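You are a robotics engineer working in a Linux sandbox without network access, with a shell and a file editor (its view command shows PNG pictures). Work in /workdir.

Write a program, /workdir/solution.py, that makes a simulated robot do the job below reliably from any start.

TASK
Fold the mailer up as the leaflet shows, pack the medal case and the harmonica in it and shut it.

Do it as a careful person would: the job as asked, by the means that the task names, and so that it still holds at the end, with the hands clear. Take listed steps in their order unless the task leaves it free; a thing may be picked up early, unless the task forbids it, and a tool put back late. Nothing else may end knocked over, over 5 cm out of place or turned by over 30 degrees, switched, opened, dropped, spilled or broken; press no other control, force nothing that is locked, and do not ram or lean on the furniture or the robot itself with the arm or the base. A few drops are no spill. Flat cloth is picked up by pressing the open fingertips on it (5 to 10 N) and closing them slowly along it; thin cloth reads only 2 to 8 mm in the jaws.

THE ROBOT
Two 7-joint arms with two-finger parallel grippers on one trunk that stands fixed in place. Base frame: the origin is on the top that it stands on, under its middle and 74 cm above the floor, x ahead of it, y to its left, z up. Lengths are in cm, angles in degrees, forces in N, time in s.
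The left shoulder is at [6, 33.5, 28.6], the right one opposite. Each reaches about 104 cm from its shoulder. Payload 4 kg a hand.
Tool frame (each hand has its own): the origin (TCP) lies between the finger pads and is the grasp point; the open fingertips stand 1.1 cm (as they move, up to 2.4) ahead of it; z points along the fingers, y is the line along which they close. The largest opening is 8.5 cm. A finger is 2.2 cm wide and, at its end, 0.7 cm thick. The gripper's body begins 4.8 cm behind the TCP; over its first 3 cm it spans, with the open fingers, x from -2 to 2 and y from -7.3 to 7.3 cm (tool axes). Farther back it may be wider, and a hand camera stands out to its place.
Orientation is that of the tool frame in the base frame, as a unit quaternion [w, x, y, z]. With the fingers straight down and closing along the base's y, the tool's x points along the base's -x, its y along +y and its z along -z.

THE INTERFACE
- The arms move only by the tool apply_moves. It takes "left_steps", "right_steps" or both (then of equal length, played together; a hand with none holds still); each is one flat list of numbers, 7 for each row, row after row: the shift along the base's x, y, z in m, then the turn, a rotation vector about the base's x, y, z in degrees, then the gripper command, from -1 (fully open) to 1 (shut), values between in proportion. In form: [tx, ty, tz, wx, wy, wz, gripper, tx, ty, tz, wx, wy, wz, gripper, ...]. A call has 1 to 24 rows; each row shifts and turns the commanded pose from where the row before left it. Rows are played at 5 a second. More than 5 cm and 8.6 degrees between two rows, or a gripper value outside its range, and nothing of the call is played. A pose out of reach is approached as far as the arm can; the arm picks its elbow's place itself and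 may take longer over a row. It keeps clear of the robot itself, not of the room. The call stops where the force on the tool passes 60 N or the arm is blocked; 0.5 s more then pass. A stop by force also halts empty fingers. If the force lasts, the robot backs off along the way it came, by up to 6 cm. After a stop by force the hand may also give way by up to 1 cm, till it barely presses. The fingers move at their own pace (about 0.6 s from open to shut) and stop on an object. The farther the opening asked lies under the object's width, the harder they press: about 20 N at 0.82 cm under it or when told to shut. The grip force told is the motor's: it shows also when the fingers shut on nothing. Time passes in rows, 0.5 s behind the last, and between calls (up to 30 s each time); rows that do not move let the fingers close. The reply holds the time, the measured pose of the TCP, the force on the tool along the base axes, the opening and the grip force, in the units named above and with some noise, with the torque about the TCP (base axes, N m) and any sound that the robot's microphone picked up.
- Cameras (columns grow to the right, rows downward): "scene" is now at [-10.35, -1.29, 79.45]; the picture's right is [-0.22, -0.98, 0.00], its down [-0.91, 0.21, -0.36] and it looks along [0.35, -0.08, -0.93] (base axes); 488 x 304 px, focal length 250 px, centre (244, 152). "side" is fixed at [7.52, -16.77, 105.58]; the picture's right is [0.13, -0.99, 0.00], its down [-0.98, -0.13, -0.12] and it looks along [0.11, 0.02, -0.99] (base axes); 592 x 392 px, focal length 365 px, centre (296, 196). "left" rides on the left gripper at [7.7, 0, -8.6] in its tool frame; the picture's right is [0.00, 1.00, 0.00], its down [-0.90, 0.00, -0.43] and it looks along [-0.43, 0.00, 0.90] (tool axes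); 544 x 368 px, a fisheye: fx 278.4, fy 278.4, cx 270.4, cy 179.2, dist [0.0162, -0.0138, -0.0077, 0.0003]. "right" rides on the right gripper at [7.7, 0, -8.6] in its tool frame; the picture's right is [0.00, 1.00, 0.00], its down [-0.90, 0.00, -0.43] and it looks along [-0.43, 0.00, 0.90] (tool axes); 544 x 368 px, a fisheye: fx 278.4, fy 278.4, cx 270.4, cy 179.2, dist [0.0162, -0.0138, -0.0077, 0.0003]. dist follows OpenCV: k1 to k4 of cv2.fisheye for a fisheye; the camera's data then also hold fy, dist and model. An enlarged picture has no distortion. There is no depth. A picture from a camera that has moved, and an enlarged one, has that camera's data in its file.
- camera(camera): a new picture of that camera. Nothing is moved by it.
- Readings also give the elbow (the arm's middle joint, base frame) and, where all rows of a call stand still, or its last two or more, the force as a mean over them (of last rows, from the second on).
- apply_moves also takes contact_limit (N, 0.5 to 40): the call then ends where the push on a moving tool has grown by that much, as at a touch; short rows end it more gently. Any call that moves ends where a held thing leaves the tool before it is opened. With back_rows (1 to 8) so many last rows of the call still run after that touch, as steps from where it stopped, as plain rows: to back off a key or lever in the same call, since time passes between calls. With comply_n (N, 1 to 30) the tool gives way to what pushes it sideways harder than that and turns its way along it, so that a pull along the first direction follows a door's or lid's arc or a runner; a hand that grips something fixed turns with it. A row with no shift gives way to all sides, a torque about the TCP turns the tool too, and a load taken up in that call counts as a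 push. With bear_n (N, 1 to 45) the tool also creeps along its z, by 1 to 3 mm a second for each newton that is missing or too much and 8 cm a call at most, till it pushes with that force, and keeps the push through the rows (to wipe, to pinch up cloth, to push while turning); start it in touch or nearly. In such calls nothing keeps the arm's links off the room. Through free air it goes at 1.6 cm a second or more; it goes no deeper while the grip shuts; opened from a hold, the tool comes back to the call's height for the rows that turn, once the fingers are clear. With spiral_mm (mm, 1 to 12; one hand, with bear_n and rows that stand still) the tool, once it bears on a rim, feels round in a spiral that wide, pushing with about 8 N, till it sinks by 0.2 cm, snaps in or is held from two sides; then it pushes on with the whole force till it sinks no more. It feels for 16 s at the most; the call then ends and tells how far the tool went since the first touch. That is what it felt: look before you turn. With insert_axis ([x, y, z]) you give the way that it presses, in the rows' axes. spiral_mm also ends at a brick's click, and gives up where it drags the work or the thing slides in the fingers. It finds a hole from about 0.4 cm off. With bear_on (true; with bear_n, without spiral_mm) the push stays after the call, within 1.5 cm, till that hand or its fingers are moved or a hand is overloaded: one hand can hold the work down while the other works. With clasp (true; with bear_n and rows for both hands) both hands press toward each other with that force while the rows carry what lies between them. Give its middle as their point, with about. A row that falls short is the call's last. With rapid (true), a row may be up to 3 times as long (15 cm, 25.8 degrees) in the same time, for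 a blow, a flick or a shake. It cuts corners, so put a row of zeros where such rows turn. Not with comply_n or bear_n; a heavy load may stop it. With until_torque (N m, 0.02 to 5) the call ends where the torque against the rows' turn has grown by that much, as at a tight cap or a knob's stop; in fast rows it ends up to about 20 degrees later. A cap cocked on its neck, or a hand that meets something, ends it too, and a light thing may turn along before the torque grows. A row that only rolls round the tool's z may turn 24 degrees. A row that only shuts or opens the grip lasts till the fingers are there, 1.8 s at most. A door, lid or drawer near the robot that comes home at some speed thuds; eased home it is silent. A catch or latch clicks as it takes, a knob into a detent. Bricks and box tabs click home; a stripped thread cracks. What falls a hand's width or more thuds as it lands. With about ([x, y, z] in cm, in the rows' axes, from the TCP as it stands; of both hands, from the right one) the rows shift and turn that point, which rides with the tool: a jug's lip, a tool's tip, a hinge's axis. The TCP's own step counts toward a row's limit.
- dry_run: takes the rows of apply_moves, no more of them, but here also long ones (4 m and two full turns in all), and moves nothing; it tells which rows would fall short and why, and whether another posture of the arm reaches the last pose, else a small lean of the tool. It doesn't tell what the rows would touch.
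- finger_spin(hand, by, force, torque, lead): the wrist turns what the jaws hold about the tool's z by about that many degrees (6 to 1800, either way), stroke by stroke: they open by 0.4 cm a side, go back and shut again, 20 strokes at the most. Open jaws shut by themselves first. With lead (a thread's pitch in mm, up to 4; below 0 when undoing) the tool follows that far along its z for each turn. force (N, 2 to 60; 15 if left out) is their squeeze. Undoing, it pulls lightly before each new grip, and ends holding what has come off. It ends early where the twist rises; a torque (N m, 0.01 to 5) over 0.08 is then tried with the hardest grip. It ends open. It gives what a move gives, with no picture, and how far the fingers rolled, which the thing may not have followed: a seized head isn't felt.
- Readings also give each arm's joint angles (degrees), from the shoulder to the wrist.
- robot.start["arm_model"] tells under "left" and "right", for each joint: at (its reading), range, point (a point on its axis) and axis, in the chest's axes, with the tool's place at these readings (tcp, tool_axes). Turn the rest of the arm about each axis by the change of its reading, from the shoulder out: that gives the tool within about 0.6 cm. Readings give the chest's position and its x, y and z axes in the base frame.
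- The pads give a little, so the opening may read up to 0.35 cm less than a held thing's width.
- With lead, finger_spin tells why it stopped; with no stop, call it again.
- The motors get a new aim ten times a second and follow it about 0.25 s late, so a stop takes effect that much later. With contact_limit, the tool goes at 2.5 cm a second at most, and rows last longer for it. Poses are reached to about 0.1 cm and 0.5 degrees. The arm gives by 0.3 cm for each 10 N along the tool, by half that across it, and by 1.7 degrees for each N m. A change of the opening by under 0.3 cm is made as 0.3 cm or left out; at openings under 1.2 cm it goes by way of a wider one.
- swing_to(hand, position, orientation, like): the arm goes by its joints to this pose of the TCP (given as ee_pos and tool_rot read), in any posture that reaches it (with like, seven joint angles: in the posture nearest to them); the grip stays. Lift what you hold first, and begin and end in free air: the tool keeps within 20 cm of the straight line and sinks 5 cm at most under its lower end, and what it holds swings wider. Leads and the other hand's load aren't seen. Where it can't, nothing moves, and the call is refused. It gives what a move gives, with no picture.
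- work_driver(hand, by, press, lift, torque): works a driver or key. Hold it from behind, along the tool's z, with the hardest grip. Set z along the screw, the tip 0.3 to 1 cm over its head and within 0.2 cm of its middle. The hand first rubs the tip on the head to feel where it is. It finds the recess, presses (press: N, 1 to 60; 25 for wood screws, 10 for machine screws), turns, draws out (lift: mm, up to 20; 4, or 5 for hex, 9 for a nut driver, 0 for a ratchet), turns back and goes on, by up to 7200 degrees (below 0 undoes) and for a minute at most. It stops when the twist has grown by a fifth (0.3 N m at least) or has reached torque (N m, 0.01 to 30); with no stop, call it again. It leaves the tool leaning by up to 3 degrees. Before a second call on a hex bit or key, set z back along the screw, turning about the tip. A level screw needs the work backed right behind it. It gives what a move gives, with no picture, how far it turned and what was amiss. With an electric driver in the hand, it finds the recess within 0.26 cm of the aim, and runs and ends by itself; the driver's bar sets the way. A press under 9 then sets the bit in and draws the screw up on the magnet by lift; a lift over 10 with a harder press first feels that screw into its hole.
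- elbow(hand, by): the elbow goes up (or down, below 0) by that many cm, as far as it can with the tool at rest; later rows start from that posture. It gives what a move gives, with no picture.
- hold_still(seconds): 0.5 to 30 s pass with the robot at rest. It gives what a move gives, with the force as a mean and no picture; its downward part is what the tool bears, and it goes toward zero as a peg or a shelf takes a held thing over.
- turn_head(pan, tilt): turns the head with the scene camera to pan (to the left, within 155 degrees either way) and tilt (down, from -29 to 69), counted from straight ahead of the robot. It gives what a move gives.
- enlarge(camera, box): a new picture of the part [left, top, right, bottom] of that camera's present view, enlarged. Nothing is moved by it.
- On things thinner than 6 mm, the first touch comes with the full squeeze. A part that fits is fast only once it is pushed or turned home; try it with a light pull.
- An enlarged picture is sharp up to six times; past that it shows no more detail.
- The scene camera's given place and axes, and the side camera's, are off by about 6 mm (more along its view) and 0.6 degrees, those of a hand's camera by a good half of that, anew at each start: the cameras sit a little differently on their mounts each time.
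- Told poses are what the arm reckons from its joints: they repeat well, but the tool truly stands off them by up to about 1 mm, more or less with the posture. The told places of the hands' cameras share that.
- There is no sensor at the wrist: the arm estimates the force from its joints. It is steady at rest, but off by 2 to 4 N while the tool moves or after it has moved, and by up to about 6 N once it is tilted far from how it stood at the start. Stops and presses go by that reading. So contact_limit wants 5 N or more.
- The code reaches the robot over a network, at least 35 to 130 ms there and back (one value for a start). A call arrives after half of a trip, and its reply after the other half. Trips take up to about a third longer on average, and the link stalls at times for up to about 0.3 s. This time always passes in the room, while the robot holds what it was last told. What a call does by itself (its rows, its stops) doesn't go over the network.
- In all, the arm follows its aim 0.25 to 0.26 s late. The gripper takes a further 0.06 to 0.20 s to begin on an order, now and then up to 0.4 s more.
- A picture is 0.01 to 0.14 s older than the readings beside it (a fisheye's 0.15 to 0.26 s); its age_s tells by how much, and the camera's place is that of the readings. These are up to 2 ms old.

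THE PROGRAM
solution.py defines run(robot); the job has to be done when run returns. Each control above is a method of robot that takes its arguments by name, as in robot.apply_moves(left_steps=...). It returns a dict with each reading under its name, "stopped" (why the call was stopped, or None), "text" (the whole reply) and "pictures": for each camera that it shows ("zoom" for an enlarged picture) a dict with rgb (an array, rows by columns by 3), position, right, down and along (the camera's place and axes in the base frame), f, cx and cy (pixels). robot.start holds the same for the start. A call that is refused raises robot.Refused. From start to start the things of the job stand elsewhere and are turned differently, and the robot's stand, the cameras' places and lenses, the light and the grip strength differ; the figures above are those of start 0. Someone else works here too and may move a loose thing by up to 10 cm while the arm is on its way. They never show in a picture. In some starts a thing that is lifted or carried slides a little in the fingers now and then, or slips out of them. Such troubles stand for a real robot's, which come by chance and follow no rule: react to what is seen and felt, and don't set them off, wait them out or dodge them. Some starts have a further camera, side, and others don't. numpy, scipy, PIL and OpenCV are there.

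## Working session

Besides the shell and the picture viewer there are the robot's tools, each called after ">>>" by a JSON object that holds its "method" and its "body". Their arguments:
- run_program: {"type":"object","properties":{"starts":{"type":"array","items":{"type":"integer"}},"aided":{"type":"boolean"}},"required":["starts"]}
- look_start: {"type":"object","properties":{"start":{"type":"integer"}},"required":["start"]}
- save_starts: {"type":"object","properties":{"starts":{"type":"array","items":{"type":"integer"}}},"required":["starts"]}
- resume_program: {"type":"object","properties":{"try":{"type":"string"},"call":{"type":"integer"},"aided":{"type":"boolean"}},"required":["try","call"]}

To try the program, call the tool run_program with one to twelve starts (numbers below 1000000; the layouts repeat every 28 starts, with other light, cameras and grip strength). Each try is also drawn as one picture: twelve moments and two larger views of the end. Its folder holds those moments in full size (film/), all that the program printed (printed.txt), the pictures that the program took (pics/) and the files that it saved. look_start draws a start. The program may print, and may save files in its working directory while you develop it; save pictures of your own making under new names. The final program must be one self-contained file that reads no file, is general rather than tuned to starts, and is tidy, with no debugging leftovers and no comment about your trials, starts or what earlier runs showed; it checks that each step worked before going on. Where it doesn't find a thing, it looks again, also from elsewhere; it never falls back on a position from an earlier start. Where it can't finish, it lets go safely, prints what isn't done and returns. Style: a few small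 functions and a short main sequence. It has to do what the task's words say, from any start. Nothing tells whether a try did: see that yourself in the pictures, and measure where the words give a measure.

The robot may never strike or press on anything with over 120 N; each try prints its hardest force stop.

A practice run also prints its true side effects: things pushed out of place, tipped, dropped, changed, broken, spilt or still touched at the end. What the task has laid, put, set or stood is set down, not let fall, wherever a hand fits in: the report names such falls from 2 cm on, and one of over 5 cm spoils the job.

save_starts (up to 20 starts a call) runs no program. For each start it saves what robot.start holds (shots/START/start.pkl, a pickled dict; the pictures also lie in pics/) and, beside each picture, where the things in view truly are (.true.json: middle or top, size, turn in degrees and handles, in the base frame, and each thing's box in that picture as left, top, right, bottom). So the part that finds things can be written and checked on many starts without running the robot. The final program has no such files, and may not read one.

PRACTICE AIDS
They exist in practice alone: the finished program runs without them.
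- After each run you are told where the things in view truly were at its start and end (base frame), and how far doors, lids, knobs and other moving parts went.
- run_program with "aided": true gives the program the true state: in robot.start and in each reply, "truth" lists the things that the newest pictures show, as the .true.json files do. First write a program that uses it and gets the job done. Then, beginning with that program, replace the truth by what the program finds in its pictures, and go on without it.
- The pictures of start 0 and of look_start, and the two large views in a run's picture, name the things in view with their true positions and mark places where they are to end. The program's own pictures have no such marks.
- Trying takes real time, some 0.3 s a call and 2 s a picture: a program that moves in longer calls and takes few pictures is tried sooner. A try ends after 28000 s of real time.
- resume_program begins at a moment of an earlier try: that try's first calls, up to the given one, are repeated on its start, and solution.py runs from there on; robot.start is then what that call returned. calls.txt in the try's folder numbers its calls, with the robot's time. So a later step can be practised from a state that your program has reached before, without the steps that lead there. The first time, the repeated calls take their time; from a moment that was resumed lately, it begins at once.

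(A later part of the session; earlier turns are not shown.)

```bash
cd /workdir; cat dev/lid.py dev/main.py dev/fin.py dev/r.py dev/mk
```

```text
def on_lid(deg, along, ahead=0.0):
    """u and z of a point so far up the lid, which stands at deg, and so far in front of it."""
    cos, sin = polar(1, deg)
    return HALF_U + along * cos - ahead * sin, WALL + 0.15 + along * sin + ahead * cos


def wing_pose(f, lid, v, front, rear=-2.0):
    """The hand level from the side, its camera below and its pads so far in front of the lid."""
    u, z = on_lid(lid, 7.6, (front + rear) / 2)
    (du, dz), (cos, sin) = polar(1, lid), polar(1, 6)
    inward, along = f.at(0, -1) - f.at(0, 0), f.at(du, 0, dz) - f.at(0, 0)
    camera, fingers = sin * inward - cos * along, cos * inward + sin * along
    return f.at(u, v, z), np.column_stack([camera, np.cross(fingers, camera), fingers]), front - rear


WING_WAY = [(17, -2), (12, -2), (11.8, 0.8), (10.7, 2.9), (8.9, 3.7), (7, 3.6), (6.1, 2.8), (6.3, 1.2, -1.2)]


def half_level(f):
    return f.pose(3, 30, 20, 90, 0, 45)


def hem_pose(f, lid):
    return wing_pose(f, lid, 6.3, 0.15, 0.15)


def hem_wing(arms, hand, box, lid):
    """Fold the wing right over and pinch it flat to the lid, so that it springs back only to a little past square."""
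    f = box.of(hand)
    arms.swing_aside(hand)
    arms.glide(hand, half_level(f))
    arms.call("elbow", hand=hand, by=40)
    arms.glide(hand, raised(wing_pose(f, lid, 24, -2), 4))
    arms.go(hand, *[wing_pose(f, lid, *p) for p in WING_WAY], step=1)
    arms.insist(hand, *[hem_pose(f, lid)] * 4)
    arms.snap('hem')


def let_go_of_wing(arms, hand, box, lid):
    f = box.of(hand)
    arms.insist(hand, *[wing_pose(f, lid, 6.3, 1.1, -2.2)] * 3)
    arms.snap('opened')
    arms.insist(hand, wing_pose(f, lid, 14, 1.1, -2.2), step=1)
    arms.glide(hand, raised(wing_pose(f, lid, 24, 1.1, -2.2), 5), half_level(f), aside(hand))
    arms.snap('wing done')


def tuck_pose(box, lid, deg, r=3.6):
    """An upright finger's edge on the tuck, which is folded by deg."""
    u, z = on_lid(lid, LID + polar(r, deg)[0], polar(r, deg)[1])
    return box.pose(u - 1.25, 3, z, 0)


def steer(arms, box, *way):
    """The left hand sets the lid's angle by its hem and the right one the tuck's; whether the lid has followed."""
    hems = [hem_pose(box.of("left"), lid) for lid, *_ in way]
    arms.move({"left": hems, "right": [tuck_pose(box, *p) for p in way]}, step=0.5, go_on=True)
    arms.snap('steer')
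    return abs(arms.pose("left")[0][2] - hems[-1][0][2]) < 0.65


def shut_lid(arms, eye, box, lid):
    """Lower the lid by its hem, fold the tuck and guide it in behind the front wall, and keep the lid down with a finger."""
    arms.insist("left", *[hem_pose(box.of("left"), a) for a in np.linspace(lid, 145, 12)], step=1)
    arms.snap('145')
    eye.expect({"lid": 55})
    arms.reach("right", raised(tuck_pose(box, 145, 0, 3), 3), 22)
    arms.go("right", *[tuck_pose(box, 145, a) for a in (0, 20, 40, 55, 70, 85, 95, 105, 119)], step=1, go_on=True)
    arms.snap('tuck')
    for _ in tries("the tuck does not go in"):
        if steer(arms, box, (149, 120, 3), (153, 118, 3), (157, 109, 3)):
            break
        steer(arms, box, (138, 85), (138, 100), (138, 124), (145, 123))
    u, z = on_lid(157, 9, -0.15)
    arms.go("right", *[box.pose(*p, 0) for p in ((-8, 3, 9), (-8, 1, 13), (u - 1.1, 0, 13), (u - 1.1, 0, z + 0.9))], step=2, go_on=True)
    arms.snap('on top')
    let_go_of_wing(arms, "left", box, 157)


def press_lid(arms, box):
    arms.go("right", box.pose(-3.8, 0, 6.2, 0), step=0.4)
    arms.wait(6)
    arms.go("right", box.pose(-3.8, 0, 12, 0), step=1)
    arms.rest("right")


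def clear_arms(arms):
    arms.move({hand: [arms.pose(hand, (40 - arms.pose(hand)[0][2]) * UP)] for hand in SIDE})
    for hand in SIDE:
        arms.swing_aside(hand)


def drag_to(arms, eye, x, y):
    for _ in tries("the blank cannot be brought before the robot", 10):
        box, lid_up = eye.box(), "back" in eye.mailer
        shift, hand = vec(x - box.x, y - box.y), "right" if box.y > 0 and not lid_up else "left"
        if abs(shift[0]) < 1 and abs(shift[1]) < 2:
            return
        shift *= min(1.25, (10 if lid_up else 18) / np.linalg.norm(shift))
        way = blend(box, Frame(box.x + shift[0], box.y + shift[1], box.yaw), 5)
        drag(arms, hand, drag_poses(hand, way, lid_up))
        eye.expect({"x": way[3].x, "y": way[3].y})
        arms.rest(hand)


def hold_down(arms, eye, hand, take, release):
    """Have the hand hold the mailer, and take it anew if it had been moved in the meantime."""
    for _ in tries("the mailer cannot be held down"):
        before = eye.box()
        take(arms, hand, before)
        box = eye.box()
        if box.near(before, 1.5, 6):
            return box
        release(arms, hand, before)


def stand_lid_up(arms, eye):
    """Where the lid lies on the table, it is lifted by stages, each of which gives room to draw the blank off the post."""
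    drag_to(arms, eye, min(arms.room - 32.5, 1), -6)
    box = hold_down(arms, eye, "left", hold_lid, let_go)
    for _ in tries("the tuck cannot be lifted"):
        prise_tuck(arms, box)
        if eye.angle("tuck", 0, 50) > 7:
            break
    let_go(arms, "left", box)
    for _ in tries("the lid cannot be lifted", 4):
        box = hold_down(arms, eye, "left", hold_flap, let_go)
        lift_lid(arms, box, eye.mailer.get("back", 0))
        eye.mailer.update(back=45, lid=3, tuck=19)
        back = eye.angle("back", 0, 80)
        let_go(arms, "left", box)
        if back > 48:
            return drag_to(arms, eye, min(arms.room - 8, 25), 3)
        drag_to(arms, eye, min(arms.room - 33 + back / 3, 11), -7)


def bring_by_front_wall(arms, eye, work):
    """Lift the front wall, and by it as a handle turn the blank to the work place, its lid away from the robot."""
    for _ in tries("the blank cannot be taken by its front wall"):
        f = own_side(hold_down(arms, eye, "left", hold_middle, let_go))
        lift_front_wall(arms, f)
        let_go(arms, "left", f, 5 * (abs(f.yaw) < 90))
        eye.mailer.update(front=88)
        if eye.angle("front", 0, 100) > 70:
            stations = [own_side(eye.box())] + [Frame(max(work.x + 0.5, 20), 5.65, 90, f.side)] * (abs(f.yaw) > 90)
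            f = Frame(work.x, work.y, work.yaw, f.side)
            carry(arms, "right", handle_pose, *stations, f)
        let_go_of_front_wall(arms, f)
        eye.mailer.update(front=45)
        if eye.box(f, {"front": (0, 80)}).near(work, 2, 6) and eye.mailer["front"] > 25:
            return


def raise_walls(arms, eye):
    box = hold_down(arms, eye, "right", hold_flap, let_go)
    for _ in tries("the front wall does not stay up"):
        crease_front_wall(arms, box)
        eye.mailer.update(front=85)
        if eye.angle("front", 30) > 80:
            break
    for _ in tries("the back wall does not stay up"):
        if 0 < eye.mailer.get("back", 0) < 40:
            raise Trouble("the lid has sunk back too far to be taken again")
        crease_back_wall(arms, eye.box(), eye.mailer.get("back", 0))
        eye.mailer.update({"back": 88, "lid": 5, **{f"{side} {end} ear": -8 for side in SIDE for end in ("front", "back")}})
        if eye.angle("back", 0) > 80:
            break
    let_go(arms, "right", box)


def build_side(arms, eye, hand):
    for end, name in (1, "back"), (-1, "front"):
        for _ in tries(f"the {hand} {name} ear is not folded in"):
            fold_ear(arms, hand, eye.box(), end)
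            if eye.angle(f"{hand} {name} ear") > 80:
                break
    for _ in tries(f"the {hand} side cannot be lifted"):
        prise_inner_wall(arms, hand, eye.box())
        if eye.angle(f"{hand} inner", 0, 60) > 11:
            break
    box, arms.heard = eye.box(), ""
    if hand == "left":
        box = box.beyond(0, (arms.pose("right")[0] - side_grip(box)[0]) @ spin(box.yaw)[:, 1])
    raise_side(arms, hand, box)
    roll_inner_wall(arms, hand, box)
    for _ in tries(f"the {hand} side's tabs do not click home"):
        seat_tabs(arms, hand, box)
        if arms.heard.count("click") > 1:
            break
    eye.mailer.update({f"{hand} {name}": 90 for name in ("outer", "top", "inner")})
    arms.rest(hand)


def build_sides(arms, eye, x):
    hold_down(arms, eye, "left", hold_floor, leave)
    build_side(arms, eye, "right")
    leave(arms, "left", eye.box())
    keep_lid_back(arms, "right", hold_wall(arms, eye, Frame(x, -3, -15)))
    build_side(arms, eye, "left")
    arms.lift("right", 0.6)
    carry(arms, "right", side_grip, eye.box(), Frame(x, 0, 0))
    let_go_of_wall(arms, "right", Frame(x, 0, 0))
    eye.box(Frame(x, 0, 0))


def hold_wall(arms, eye, target):
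    """The right hand takes the box by its finished wall, slides it to the target and holds it down there."""
    box = hold_down(arms, eye, "right", take_wall, let_go_of_wall)
    carry(arms, "right", side_grip, box, target)
    arms.press("right", 30)
    return eye.box(target)


def fold_wing(arms, hand, box, lid):
    for _ in tries(f"the {hand} wing is not folded"):
        hem_wing(arms, hand, box, lid)
        if 0.35 < arms.opening(hand) < 1.2:
            return arms.wait(8)
        let_go_of_wing(arms, hand, box, lid)


def close_box(arms, eye, middle):
    box = hold_wall(arms, eye, middle)
    lid = eye.mailer["back"] + eye.mailer["lid"]
    fold_wing(arms, "left", box, lid)
    eye.mailer["left wing"] = 170
    let_go_of_wall(arms, "right", box)
    fold_wing(arms, "right", box, lid)
    let_go_of_wing(arms, "right", box, lid)
    eye.mailer.update({"right wing": 100})
    shut_lid(arms, eye, box, lid)
    eye.mailer.update({"left wing": 92, "right wing": 92, "lid": 90, "tuck": 90})
    for _ in tries("the lid does not stay shut"):
        press_lid(arms, box)
        if eye.lid_is_down(box):
            return
        arms.reach("right", box.pose(-3.8, 0, 15, 0), 22)


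def do_job(arms, eye):
    clear_arms(arms)
    turned = abs(eye.survey().yaw) > 90
    for item in SIZE:
        packing_grip(arms, eye, item, turned)
    if turned:
        drag_to(arms, eye, min(20, arms.room - 8), 0)
    else:
        eye.calibrate()
        stand_lid_up(arms, eye)
    eye.calibrate()
    x = min(21.5, arms.room - 3)
    bring_by_front_wall(arms, eye, Frame(x, 3, 15))
    raise_walls(arms, eye)
    build_sides(arms, eye, x)
    for item in SIZE:
        put_in(arms, eye, item)
    close_box(arms, eye, Frame(x, 0, 0))


def let_go_safely(arms):
    for hand in SIDE:
        if arms.laden(hand):
            arms.go(hand, raised(arms.pose(hand), -arms.pose(hand)[0][2]), step=0.5, contact_limit=8)
        tip, rot, gap = arms.pose(hand, gap=min(arms.opening(hand) + 2, OPEN))
        arms.insist(hand, *[(tip, rot, gap)] * 3, go_on=False)
        arms.go(hand, (tip - 12 * rot[:, 2], rot, gap), step=0.5, contact_limit=15)


def run(robot):
    arms = Arms(robot)
    try:
        do_job(arms, Eye(arms))
    except (Trouble, robot.Refused) as trouble:
        print(f"The mailer is not packed and shut: {trouble}.")
        let_go_safely(arms)

NAMES={'front':'front wall','back':'back wall','lid':'lid','tuck':'tuck flap'}
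for _s in SIDE:
    for _a,_b in(('front ear','front ear'),('back ear','back ear'),('outer wall','outer'),('wall top','top'),('inner wall','inner'),('lid wing','wing')): NAMES[_s+' '+_b]=_s+' '+_a
import time
class DevEye(Eye):
    def picture(s,camera,bounds=None):
        p=super().picture(camera,bounds); a=s.arms
        pickle.dump(dict(n=a.n,tag=[f.name for f in traceback.extract_stack()[-5:-1]],T=dict(a.T),seen=list(a.seen),pics={camera:p},mailer=dict(s.mailer),now={k:v for k,v in a.now.items() if k not in('pictures','truth')}),REC); REC.flush()
        return p
    def box(s,guess=None,creases=None):
        a=s.arms; n=a.n; b=super().box(guess,creases); who=[f.name for f in traceback.extract_stack()[:-1] if f.name not in('angle','box','g')][-1]
        if 'mailer' in a.T:
            t=a.box(); names=[k for k in('front','back','lid') if k in s.mailer and k not in(creases or{}) and abs(s.mailer[k]-a.T.get('mailer '+NAMES[k],{}).get('now',0))>3.5]+list(creases or{})
            errs={k:(s.mailer[k],a.T.get('mailer '+NAMES[k],{}).get('now',np.nan)) for k in names}
            bad=np.hypot(b.x-t.x,b.y-t.y)>.27 or abs(wrap(b.yaw-t.yaw))>1.2
            if VERBOSE or who=='drag_to' or creases or bad and s.errors['scene'].any() or a.n-n>1:
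                log(f"#{a.n} t{a.now['t']:.0f} EYE{'!' if bad and s.errors['scene'].any() else ''} {who} x{a.n-n} ({b.x:.1f},{b.y:.1f},{b.yaw:.1f}) err({b.x-t.x:.2f},{b.y-t.y:.2f},{wrap(b.yaw-t.yaw):.1f})",*[f'{k}={v:.0f}/{w:.0f}' for k,(v,w) in errs.items()])
        else: log(f"#{a.n} t{a.now['t']:.0f} EYE {who} x{a.n-n} ({b.x:.1f},{b.y:.1f},{b.yaw:.1f})",*[f'{k}={s.mailer[k]:.0f}' for k in creases or()])
        return b
    def told(s,what,name):
        a=s.arms; p=s.places.get(name); t=a.T.get(name)
        log(f"#{a.n} t{a.now['t']:.0f} {what} {name[:4]} ({p.x:.1f},{p.y:.1f},{p.yaw:.0f})",*[f"err({p.x-t['centre'][0]:.2f},{p.y-t['centre'][1]:.2f},{wrap(2*(p.yaw-t['yaw']))/2:.1f}) z{t['centre'][2]} tilt{t['tilt']}"] if t else [])
    def find(s,name,pictures=None):
        r=super().find(name,pictures); s.told('FIND',name); return r
    def sees(s,name,camera,*a):
        r=super().sees(name,camera,*a); s.told(f'SEES {camera} {r}',name); return r
    def survey(s):
        r=super().survey(); log('room',s.arms.room,'stands',len(s.stands)); return r
    def calibrate(s):
        r=super().calibrate(); t=s.arms.box() if 'mailer' in s.arms.T else r
        log(f'CAL err({r.x-t.x:.2f},{r.y-t.y:.2f},{wrap(r.yaw-t.yaw):.1f})',{k:np.round(v,2).tolist() for k,v in s.errors.items()}); return r
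STATE=open('state.pkl','wb'); RESUME=None; VERBOSE=False; SNAP=False; STOP=None
def traced(f):
    def g(*a,**k):
        arms=a[0] if isinstance(a[0],Arms) else None
        r=f(*a,**k)
        if arms: arms.state(f.__name__)
        if STOP==f.__name__: raise Trouble('STOP')
        return r
    return g
def _state(s,tag):
    if 'mailer' in s.T: Dev.snap(s,tag)
    else: log(f"#{s.n} t{s.now['t']:.0f}",tag)
class Run(Dev):
    quiet=True; strict=False
    state=_state; eye=None
    def call(s,name,**k):
        e=s.eye
        if e:
            if not getattr(s,'static',0) and hasattr(e,'bare'): s.static=1; pickle.dump(('static',dict(wide=e.wide,map=e.map.__dict__,bare=e.bare)),STATE)
            pickle.dump((s.n,dict(mailer=dict(e.mailer),errors={k:v.copy() for k,v in e.errors.items()},places={k:(p.x,p.y,p.yaw) for k,p in e.places.items()},stands=e.stands,room=s.room,gap=dict(s.gap),sent=dict(s.sent),T=dict(s.T))),STATE); STATE.flush()
        return super().call(name,**k)
    def can_reach(s,hand,pose):
        ok=super().can_reach(hand,pose)
        if not ok: log('  ! dry',hand,pose[0],s.heard[s.heard.rfind('would fall'):][:110])
        return ok
    def snap(s,tag='',cam='scene'):
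        if SNAP: Dev.snap(s,tag,cam)
    def best_route(s,hand,pose,height):
        key=(hand,*pose[0])
        if getattr(s,'key',0)==key and np.linalg.norm(s.pose(hand)[0]-pose[0])>1.2 and s.n-s.keyn<7 and s.now['stopped']: log('  ! reach again',hand,[f.name for f in traceback.extract_stack()[-5:-2]])
        s.key,s.keyn=key,s.n
        return super().best_route(hand,pose,height)
for _n in 'clear_arms drag_to stand_lid_up bring_by_front_wall raise_walls build_side build_sides put_in close_box packing_grip fold_wing hold_wall shut_lid'.split(): globals()[_n]=traced(globals()[_n])
def tries(failure,count=3):
    for i in range(count):
        if i>('put aside' in failure) and 'brought before' not in failure and 'not seen' not in failure: log('  ! RETRY',failure)
        yield i
    raise Trouble(failure)
def run(robot):
    arms=Run(robot); eye=arms.eye=DevEye(arms)
    if RESUME:
        S={}; f=open(f'/workdir/runs/{RESUME[0]}/state.pkl','rb')
        while f.peek(1): k,v=pickle.load(f); S[k]=v
        d=S[min(RESUME[1],max(k for k in S if k!='static'))]; eye.mailer,eye.errors,eye.stands,arms.room,arms.gap,arms.sent=[d[k] for k in('mailer','errors','stands','room','gap','sent')]
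        arms.T={**d['T'],**arms.T}; eye.places={k:Frame(*v) for k,v in d['places'].items()}; arms.n=RESUME[1]; eye.expect({})
        eye.wide,eye.bare=S['static']['wide'],S['static']['bare']; eye.map=Plan.__new__(Plan); eye.map.__dict__=S['static']['map']
    try:
        do_job(arms,eye); log('DONE',arms.now['t'],'cpu',time.process_time())
    except (Trouble,robot.Refused) as e: log('Trouble:',str(e)[:200],[f.name for f in traceback.extract_tb(e.__traceback__)])
    except Exception: log('Trouble EXC',traceback.format_exc()[-900:])
#!/bin/sh
cd /workdir/dev; f=""; for a in "$@"; do f="$f $a.py"; done; cat core.py h.py $f > /workdir/solution.py
```

```bash
cd /workdir; cat dev/h.py; cat /tmp/p.py; ls runs | tail -14; grep -n "" runs/120_start123/log.txt | tail -22 | cut -c1-260
```

```text
import pickle,sys,traceback
PATHS=open('paths.pkl','wb')
def short(n): return ''.join(w[0] if w not in ('lid','left') else {'lid':'D','left':'L'}[w] for w in n.split()[1:]).upper()
LOG=open('log.txt','w'); REC=open('rec.pkl','wb')
def log(*a):
    print(*[np.round(x,1) if isinstance(x,(np.ndarray,float)) else x for x in a],file=LOG); LOG.flush()
class Dev(Arms):
    quiet=False; strict=True; last=[]
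    def __init__(s,robot):
        super().__init__(robot); s.T={}; s.n=0; s.rec=[]; s.take(robot.start)
    def take(s,r):
        s.seen={t['name']:t for t in r.get('truth') or []} or getattr(s,'seen',{})
        s.T.update(s.seen)
    def call(s,name,**k):
        s.n+=1; r=super().call(name,**k); s.take(r)
        if name in('apply_moves','swing_to','hold_still'):
            extra=[l for l in r['text'].split('\n') if l.strip() and not l.startswith(('t:','left_','right_','chest','head pan','stops so far')) and 'joints allow' not in l]
            hs=[h for h in SIDE if h+'_steps' in k or k.get('hand')==h]
            s.last=hs or s.last
            if (extra or not s.quiet or any(abs(s.swivel(h))>85 for h in hs)) and not(len(extra)==1 and 'held thing' in extra[0]): log(f"#{s.n} t={r['t']:.0f}",*[f"{h[0]}{np.round(s.pose(h,gap=r[h+'_finger_gap'])[0],1).tolist()} F{[round(x) for x in r[h+'_wrist_force']]} g{r[h+'_finger_gap']:.1f} j{','.join(str(round(x)) for x in r[h+'_joint angles'])} sw{s.swivel(h):.0f} e{','.join(str(round(x)) for x in r[h+'_elbow'])}" for h in hs],*[e.replace('out of reach, approached as far as the arm can','OOR').replace('the force on the tool changed by as much as was asked; the commanded pose now lies on the row','touch')[:120] for e in extra])
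        return r
    def move(s,paths,**k):
        for h,ps in paths.items():
            m=min(stretch(h,p[0],p[1]) for p in ps)
            if m<25: log('  ! stretch',h,m)
        pickle.dump((s.n,paths,{h:s.pose(h) for h in SIDE},getattr(s,'st',{}),k,[f.name for f in traceback.extract_stack()[-7:-1]]),PATHS); PATHS.flush()
        ok=super().move(paths,**k)
        if not ok and s.strict and 'held thing' not in str(s.now['stopped']) and 'contact_limit' not in k: s.snap('ABORT'); raise SystemExit
        return ok
    def keep(s,tag,**k):
        r=s.call('enlarge' if 'box' in k else 'camera',**k)
        s.rec.append(dict(n=s.n,tag=tag,T=dict(s.T),seen=list(s.seen),pics=r.get('pictures'),now={k:v for k,v in s.now.items() if k not in('pictures','truth')}))
        pickle.dump(s.rec[-1],REC); REC.flush(); return r
    def snap(s,tag='',cam='scene'):
        if not(s.rec and s.rec[-1]['n']==s.n): s.keep('snap '+tag,camera=cam)
        m=s.T.get('mailer'); st={short(n):round(t['now']) for n,t in sorted(s.T.items()) if 'now' in t and n.startswith('mailer')}
        st['box']=m and (*m['centre'][:2],wrap(m['yaw']+90),m['tilt'])
        for n in('medal case','harmonica'):
            if n in s.T: st[n[:4]]=(*s.T[n]['centre'],s.T[n]['yaw'],s.T[n]['tilt'])
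        old=getattr(s,'st',{}); s.st=st
        log(f"#{s.n} t{s.now['t']:.0f}",tag,' '.join(f'{k}={v}'.replace(' ','') for k,v in st.items() if old.get(k,0)!=v),*[f"{h[0]}F{[round(x) for x in s.now[h+'_wrist_force']]}g{s.now[h+'_finger_gap']:.1f}".replace(' ','') for h in s.last if max(map(abs,s.now[h+'_wrist_force']))>3 or s.now[h+'_gripper_force']>5 and s.now[h+'_finger_gap']>.1])
    def swivel(s,h):
        p,R=s.tcp(h); e=p-30.95*R[:,2]-shoulder(h); e/=np.linalg.norm(e); up=UP-e*e[2]; up/=np.linalg.norm(up); d=vec(*s.now[h+'_elbow'])-shoulder(h)
        return SIDE[h]*np.degrees(np.arctan2(d@np.cross(up,e),d@up))
    def box(s):
        m=s.T['mailer']; return Frame(*m['centre'][:2],wrap(m['yaw']+90))
import sys,pickle,numpy as np
d,a,b=sys.argv[1],int(sys.argv[2]),int(sys.argv[3])
f=open(f'/workdir/runs/{d}/paths.pkl','rb'); L=[]
while f.peek(1): L.append(pickle.load(f))
np.set_printoptions(precision=2,suppress=True)
for i,(n,paths,now,st,k,stack) in enumerate(L):
    if a<=n<=b:
        nxt=L[i+1][2] if i+1<len(L) else None
        print(n,stack[-3:],*[f"{h[0]} aim{p[-1][0]} g{p[-1][2]:.1f} off{(nxt[h][0]-p[-1][0]) if nxt else ''}" for h,p in paths.items()])
118_start95
119_start95
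120_start100
120_start102
120_start105
120_start107
120_start108
120_start109
120_start110
120_start115
120_start123
120_start125
120_start98
120_start99
32:#273 t651 EYE bring_by_front_wall x1 (26.0,1.9,16.5) err(0.12,0.18,-0.5) front=89/89
33:#274 t651 EYE! bring_by_front_wall x1 (26.1,1.9,16.5) err(0.16,0.22,-0.5)
34:#280 t669 EYE! bring_by_front_wall x1 (22.8,2.9,14.5) err(0.24,0.19,-0.5) front=45/46
35:#281 t669 bring_by_front_wall BW=52 FW=46 LFE=0 D=0 TF=18 box=(22.6,2.7,15.0,0)
36:#297 t725 EYE raise_walls x1 (23.0,3.0,13.9) err(0.13,0.17,-0.1) front=85/87
37:#310 t771 EYE raise_walls x1 (23.0,2.9,13.9) err(0.13,0.10,-0.1) back=87/86
38:#316 t787 raise_walls BW=86 FW=87 LBE=-10 LFE=-10 D=2 RBE=-10 RFE=-10 box=(22.8,2.8,14.0,0)
39:#336 t849 EYE build_side x1 (23.0,2.9,14.0) err(0.16,0.20,0.0) right back ear=95/93
40:#349 t894 EYE build_side x1 (23.1,3.0,14.7) err(0.17,0.11,-0.3) right front ear=97/94
41:#362 t933 EYE build_side x1 (23.0,3.1,14.6) err(0.16,0.12,-0.4) right inner=26/26
42:#393 t=989 r[24.8, -5.6, 8.7] F[0, -1, 0] g0.0 j38,21,-30,130,36,31,98 sw12 e18,-24,68 heard: click, click
43:#397 t998 build_side BW=88 FW=88 LDW=-7 LWT=1 D=0 RBE=90 RFE=90 RIW=99 ROW=90 RWT=81 box=(22.8,2.9,15.0,0)
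44:#398 t998 EYE! build_sides x1 (23.0,3.1,14.7) err(0.19,0.22,-0.3) back=107/88 lid=-50/0
45:#412 t1038 EYE! hold_wall x1 (21.6,-2.7,-15.1) err(0.17,0.22,-0.1) back=126/88 lid=-53/0
46:#413 t1038 hold_wall RIW=98 RWT=83 box=(21.4,-2.9,-15.0,0) rF[2,-3,30]g0.9
47:#427 t1086 EYE! build_side x1 (21.6,-2.6,-14.5) err(0.23,0.21,0.5) back=87/91 lid=4/-1 left back ear=94/91
48:#428 t1086 EYE! build_side x1 (21.6,-2.6,-14.7) err(0.23,0.17,0.3) lid=4/-1
49:#440 t1131 EYE build_side x1 (21.6,-2.6,-15.2) err(0.13,0.21,-0.2) lid=3/-1 left front ear=96/92
50:#453 t1168 EYE build_side x1 (21.6,-2.8,-15.3) err(0.16,0.19,-0.3) lid=3/-1 left inner=25/24
51:  ! RETRY the left side's tabs do not click home
52:  ! RETRY the left side's tabs do not click home
53:Trouble: the left side's tabs do not click home ['run', 'do_job', 'g', 'build_sides', 'g', 'build_side', 'tries']
```

```bash
cd /workdir; tail -25 runs/120_start125/log.txt | cut -c1-260
```

```text
#460 t1206 EYE build_side x1 (21.6,-2.9,-14.5) err(0.09,0.12,0.5) left inner=21/20
#491 t=1259 l[23.4, 5.7, 8.6] F[-1, 0, -2] g0.0 j43,20,-26,131,35,30,96 sw11 e17,24,68 heard: click, click
#495 t1268 build_side BW=91 FW=91 LBE=90 LFE=90 LIW=97 LOW=90 LWT=82 D=-1 RIW=94 RWT=87 TF=18 box=(21.5,-2.8,-15.0,0)
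#506 t1286 build_sides BW=90 RIW=93 RWT=86 box=(21.5,0.1,-1.0,0)
#508 t1286 packing_grip 
#513 t1293 SEES left True meda (3.4,65.4,-6) err(0.26,0.01,0.0) z1.0 tilt0
#518 t1298 SEES scene False meda (3.4,65.4,-6) err(0.26,0.01,0.0) z1.0 tilt0
#532 t1326 FIND meda (3.3,65.5,174) err(0.22,0.11,0.0) z1.0 tilt0
  ! RETRY the medal case is not packed
#535 t1326 packing_grip meda=(3.1,65.4,1.0,-6.0,0)
#540 t1339 SEES left True meda (3.0,65.4,174) err(-0.12,-0.01,0.0) z1.0 tilt0
#556 t1370 EYE! lower_into x1 (21.8,0.2,-0.9) err(0.26,0.09,0.1)
#559 t1374 SEES left True meda (21.9,0.2,-2) err(0.11,0.04,-0.5) z8.7 tilt4
#568 t1391 SEES scene True meda (21.9,0.1,-1) err(0.02,0.03,0.4) z1.3 tilt0
#570 t1391 put_in meda=(21.9,0.1,1.3,-1.0,0)
#572 t1391 packing_grip 
#577 t1405 SEES right True harm (14.2,-49.8,60) err(-0.11,-0.33,-0.5) z1.0 tilt0
#594 t1433 SEES right True harm (19.7,0.1,90) err(0.11,0.09,1.5) z7.8 tilt0
#603 t1448 SEES scene True harm (19.7,0.2,90) err(-0.10,0.05,1.5) z3.2 tilt0
#605 t1448 put_in harm=(19.8,0.2,3.2,89.0,0)
#616 t1473 hold_wall FW=90 RIW=94 box=(21.3,0.0,0.0,0) meda=(21.7,0.0,1.3,0.0,0) harm=(19.6,0.0,3.2,90.0,0) rF[-1,-2,27]g0.9
#625 t1502 fold_wing LDW=172 D=1 RIW=92 RWT=89 TF=17 box=(21.3,0.1,0.0,0) harm=(19.7,0.1,3.2,90.0,0) lF[0,-4,-6]g0.6
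  ! RETRY the right wing is not folded
  ! RETRY the right wing is not folded
Trouble: the right wing is not folded ['run', 'do_job', 'g', 'close_box', 'g', 'fold_wing', 'tries']
```

```bash
cd /workdir; python /tmp/p.py 120_start123 454 485 | cut -c1-200; echo; python /tmp/p.py 120_start125 461 492 | cut -c1-200; sed -n 455,480p runs/120_start123/calls.txt | cut -c1-200
```

```text
454 ['raise_side', 'reach', 'go'] l aim[24.   38.    5.15] g0.0 off[-0.   -0.06  0.03]
456 ['raise_side', 'reach', 'go'] l aim[27.43 19.77  0.78] g0.0 off[-0.05 -0.01 -0.03]
457 ['build_side', 'raise_side', 'go'] l aim[23.08  3.99  8.07] g2.7 off[ 0.05  0.07 -0.01]
459 ['work_wall', 'insist', 'go'] l aim[23.06  3.94  7.62] g2.8 off[0.04 0.06 0.28]
460 ['work_wall', 'insist', 'go'] l aim[23.02  3.77  7.07] g2.7 off[0.02 0.   0.3 ]
461 ['work_wall', 'insist', 'go'] l aim[22.95  3.53  6.64] g2.5 off[ 0.01 -0.02  0.21]
462 ['work_wall', 'insist', 'go'] l aim[22.9   3.34  6.64] g2.5 off[-0.02 -0.03  0.19]
463 ['work_wall', 'insist', 'go'] l aim[22.9   3.34  6.64] g2.5 off[-0.02 -0.04  0.19]
464 ['work_wall', 'insist', 'go'] l aim[22.9   3.34  6.64] g2.5 off[-0.03 -0.05  0.19]
465 ['work_wall', 'insist', 'go'] l aim[23.1   4.06  6.86] g2.5 off[-0.05 -0.01 -0.02]
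466 ['work_wall', 'insist', 'go'] l aim[23.76  6.47  6.92] g6.7 off[ 0.01 -0.03 -0.06]
467 ['work_wall', 'insist', 'go'] l aim[23.76  6.47  5.87] g6.7 off[-0.01 -0.08 -0.1 ]
468 ['work_wall', 'insist', 'go'] l aim[23.31  4.83  6.07] g3.3 off[ 0.04  0.06 -0.14]
469 ['work_wall', 'insist', 'go'] l aim[23.51  5.55  6.29] g1.8 off[ 0.02 -0.01 -0.13]
470 ['roll_inner_wall', 'insist', 'go'] l aim[23.44  5.31  3.67] g2.2 off[ 0.12 -0.03 -0.  ]
471 ['work_wall', 'insist', 'go'] l aim[23.39  5.12  1.07] g2.8 off[ 0.03  0.06 -0.1 ]
472 ['work_wall', 'insist', 'go'] l aim[23.54  5.65  1.07] g1.5 off[ 0.02  0.06 -0.1 ]
473 ['work_wall', 'insist', 'go'] l aim[23.58  5.79  1.07] g0.8 off[ 0.06  0.17 -0.15]
474 ['work_wall', 'insist', 'go'] l aim[23.58  5.79  1.07] g0.0 off[ 0.07  0.18 -0.13]
475 ['work_wall', 'insist', 'go'] l aim[23.58  5.79  1.07] g0.0 off[ 0.08  0.17 -0.13]
476 ['work_wall', 'insist', 'go'] l aim[23.58  5.79  1.07] g0.0 off[ 0.09  0.17 -0.13]
477 ['work_wall', 'insist', 'go'] l aim[23.58  5.79  1.07] g0.0 off[ 0.09  0.17 -0.13]
478 ['work_wall', 'insist', 'go'] l aim[23.58  5.79  0.67] g0.0 off[0.09 0.17 0.26]
479 ['work_wall', 'insist', 'go'] l aim[23.58  5.79  0.97] g3.4 off[-0.01 -0.01 -0.11]
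480 ['work_wall', 'insist', 'go'] l aim[23.58  5.79  0.97] g3.4 off[-0.01 -0.   -0.1 ]
481 ['work_wall', 'insist', 'go'] l aim[23.58  5.79  0.97] g3.4 off[-0.01  0.01 -0.1 ]
482 ['work_wall', 'insist', 'go'] l aim[23.58  5.79  8.17] g3.4 off[ 0.05  0.07 -0.11]
483 ['build_side', 'seat_tabs', 'go'] l aim[23.55  5.7   8.67] g0.0 off[ 0.01  0.08 -0.13]
484 ['work_wall', 'insist', 'go'] l aim[23.58  5.79  1.07] g0.8 off[-0.03 -0.04 -0.05]
485 ['work_wall', 'insist', 'go'] l aim[23.58  5.79  1.07] g0.0 off[-0.04  0.06 -0.04]

461 ['raise_side', 'reach', 'go'] l aim[25.  25.   5.1] g0.0 off[ 0.03  0.06 -0.03]
463 ['raise_side', 'reach', 'go'] l aim[27.16 19.83  0.78] g0.0 off[-0.04 -0.03  0.06]
464 ['build_side', 'raise_side', 'go'] l aim[23.06  3.97  8.07] g2.7 off[ 0.04 -0.01  0.07]
466 ['work_wall', 'insist', 'go'] l aim[23.04  3.93  7.62] g2.8 off[ 0.08 -0.03  0.28]
467 ['work_wall', 'insist', 'go'] l aim[23.    3.76  7.07] g2.7 off[ 0.07 -0.05  0.24]
468 ['work_wall', 'insist', 'go'] l aim[22.94  3.51  6.64] g2.5 off[ 0.03 -0.11  0.27]
469 ['work_wall', 'insist', 'go'] l aim[22.89  3.32  6.64] g2.5 off[ 0.01 -0.13  0.21]
470 ['work_wall', 'insist', 'go'] l aim[22.89  3.32  6.64] g2.5 off[ 0.02 -0.13  0.18]
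471 ['work_wall', 'insist', 'go'] l aim[22.89  3.32  6.64] g2.5 off[ 0.02 -0.13  0.17]
472 ['work_wall', 'insist', 'go'] l aim[23.07  4.05  6.86] g2.5 off[-0.01 -0.02  0.04]
473 ['work_wall', 'insist', 'go'] l aim[23.7   6.47  6.92] g6.7 off[-0.02  0.01  0.09]
474 ['work_wall', 'insist', 'go'] l aim[23.7   6.47  5.87] g6.7 off[0.02 0.01 0.08]
475 ['work_wall', 'insist', 'go'] l aim[23.27  4.82  6.07] g3.3 off[ 0.01 -0.    0.  ]
476 ['work_wall', 'insist', 'go'] l aim[23.46  5.55  6.29] g1.8 off[-0.03 -0.05  0.04]
477 ['roll_inner_wall', 'insist', 'go'] l aim[23.4   5.31  3.67] g2.2 off[0.   0.05 0.08]
478 ['work_wall', 'insist', 'go'] l aim[23.35  5.11  1.07] g2.8 off[-0.09 -0.05  0.1 ]
479 ['work_wall', 'insist', 'go'] l aim[23.49  5.64  1.07] g1.5 off[-0.07  0.01  0.17]
480 ['work_wall', 'insist', 'go'] l aim[23.53  5.79  1.07] g0.8 off[-0.03  0.18  0.14]
481 ['work_wall', 'insist', 'go'] l aim[23.53  5.79  1.07] g0.0 off[-0.03  0.18  0.16]
482 ['work_wall', 'insist', 'go'] l aim[23.53  5.79  1.07] g0.0 off[-0.03  0.18  0.15]
483 ['work_wall', 'insist', 'go'] l aim[23.53  5.79  1.07] g0.0 off[-0.03  0.18  0.15]
484 ['work_wall', 'insist', 'go'] l aim[23.53  5.79  1.07] g0.0 off[-0.02  0.18  0.14]
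485 ['work_wall', 'insist', 'go'] l aim[23.53  5.79  0.67] g0.0 off[-0.02  0.17  0.52]
486 ['work_wall', 'insist', 'go'] l aim[23.53  5.79  0.97] g3.4 off[-0.03  0.03  0.05]
487 ['work_wall', 'insist', 'go'] l aim[23.53  5.79  0.97] g3.4 off[-0.03  0.02  0.05]
488 ['work_wall', 'insist', 'go'] l aim[23.53  5.79  0.97] g3.4 off[-0.03  0.02  0.06]
489 ['work_wall', 'insist', 'go'] l aim[23.53  5.79  8.17] g3.4 off[-0.07 -0.01  0.09]
490 ['build_side', 'seat_tabs', 'go'] l aim[23.5   5.69  8.67] g0.0 off[-0.08  0.05 -0.03]
491 ['rest', 'reach', 'go'] l aim[24.   38.   12.11] g0.0 off[ 0.08  0.   -0.  ]
455 1177.1 s apply_moves
456 1178.0 s elbow
457 1181.3 s apply_moves
458 1186.8 s apply_moves
459 1187.7 s apply_moves
460 1188.5 s apply_moves
461 1189.4 s apply_moves
462 1190.3 s apply_moves
463 1191.1 s apply_moves
464 1191.9 s apply_moves
465 1192.6 s apply_moves
466 1194.1 s apply_moves
467 1196.8 s apply_moves
468 1197.9 s apply_moves
469 1199.3 s apply_moves
470 1201.0 s apply_moves
471 1202.9 s apply_moves
472 1204.7 s apply_moves
473 1205.6 s apply_moves
474 1206.6 s apply_moves
475 1207.5 s apply_moves
476 1208.3 s apply_moves
477 1209.0 s apply_moves
478 1209.8 s apply_moves
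479 1210.6 s apply_moves
480 1211.8 s apply_moves
```

```bash
cd /workdir; python /tmp/p.py 120_start125 616 680 | cut -c1-200; cat runs/120_start125/printed.txt | tail -5; ls runs/120_start125 runs/120_start125/film
```

```text
617 ['hem_wing', 'glide', 'go'] l aim[24.46 30.08 20.  ] g0.0 off[-0.04 -0.01 -0.04]
620 ['hem_wing', 'glide', 'go'] l aim[29.04 24.08 18.04] g0.0 off[ 0.05 -0.05  0.  ]
621 ['fold_wing', 'hem_wing', 'go'] l aim[27.04  6.38 14.02] g2.4 off[-0.02  0.02  0.09]
622 ['hem_wing', 'insist', 'go'] l aim[26.89  6.38 14.02] g0.0 off[-0.03  0.04  0.06]
625 ['lift', 'insist', 'go'] r aim[18.95 -8.91  1.3 ] g0.0 off[-0.   -0.02 -0.6 ]
626 ['let_go_of_wall', 'insist', 'go'] r aim[18.96 -8.92  1.2 ] g3.0 off[-0.04 -0.11 -0.36]
627 ['leave', 'insist', 'go'] r aim[14.42 -9.03  9.  ] g3.0 off[-0.01 -0.05 -0.04]
628 ['rest', 'reach', 'go'] r aim[ 24.   -38.    26.12] g3.0 off[ 0.03 -0.03  0.09]
630 ['rest', 'reach', 'go'] r aim[ 14. -68.  22.] g3.0 off[-0.02 -0.01 13.67]
632 ['hem_wing', 'glide', 'go'] r aim[ 24.46 -29.92  20.  ] g0.0 off[ 0.   -0.01 -0.01]
635 ['hem_wing', 'glide', 'go'] r aim[ 29.04 -23.92  18.04] g0.0 off[-0.05  0.03  0.03]
636 ['fold_wing', 'hem_wing', 'go'] r aim[27.04 -6.22 14.02] g2.4 off[-0.01 -0.   -0.01]
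637 ['hem_wing', 'insist', 'go'] r aim[26.89 -6.22 14.02] g0.0 off[ 0.03 -0.02 -0.07]
638 ['let_go_of_wing', 'insist', 'go'] r aim[27.59 -6.22 14.03] g3.3 off[ 0.03 -0.02 -0.04]
639 ['let_go_of_wing', 'insist', 'go'] r aim[ 27.59 -13.92  14.03] g3.3 off[-0.01 -0.05 -0.05]
640 ['let_go_of_wing', 'glide', 'go'] r aim[ 14. -68.  22.] g0.0 off[-0.02  0.05 13.69]
643 ['hem_wing', 'glide', 'go'] r aim[ 24.46 -29.92  20.  ] g0.0 off[ 0.01  0.01 -0.12]
646 ['hem_wing', 'glide', 'go'] r aim[ 29.04 -23.92  18.04] g0.0 off[-0.05 -0.07  0.03]
647 ['fold_wing', 'hem_wing', 'go'] r aim[27.04 -6.22 14.02] g2.4 off[ 0.04 -0.01  0.04]
648 ['hem_wing', 'insist', 'go'] r aim[26.89 -6.22 14.02] g0.0 off[ 0.05 -0.02  0.02]
649 ['let_go_of_wing', 'insist', 'go'] r aim[27.59 -6.22 14.03] g3.3 off[ 0.07 -0.    0.02]
650 ['let_go_of_wing', 'insist', 'go'] r aim[ 27.59 -13.92  14.03] g3.3 off[ 0.03 -0.06  0.02]
651 ['let_go_of_wing', 'glide', 'go'] r aim[ 14. -68.  22.] g0.0 off[ 0.    0.   13.71]
654 ['hem_wing', 'glide', 'go'] r aim[ 24.46 -29.92  20.  ] g0.0 off[-0.03  0.04 -0.05]
657 ['hem_wing', 'glide', 'go'] r aim[ 29.04 -23.92  18.04] g0.0 off[ 0.02 -0.02 -0.04]
658 ['fold_wing', 'hem_wing', 'go'] r aim[27.04 -6.22 14.02] g2.4 off[ 0.01 -0.01  0.05]
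659 ['hem_wing', 'insist', 'go'] r aim[26.89 -6.22 14.02] g0.0 off[ 0.02 -0.05  0.04]
660 ['let_go_of_wing', 'insist', 'go'] r aim[27.59 -6.22 14.03] g3.3 off[0.   0.01 0.02]
661 ['let_go_of_wing', 'insist', 'go'] r aim[ 27.59 -13.92  14.03] g3.3 off[ 0.01 -0.04  0.03]
662 ['let_go_of_wing', 'glide', 'go'] r aim[ 14. -68.  22.] g0.0 off
runs/120_start125:
calls.txt
film
film.png
log.txt
paths.pkl
pics
printed.txt
rec.pkl
solution.py
state.pkl

runs/120_start125/film:
00_0s.png
01_67s.png
02_108s.png
03_218s.png
04_421s.png
05_665s.png
06_817s.png
07_1076s.png
08_1289s.png
09_1396s.png
10_1475s.png
11_1607s.png
```

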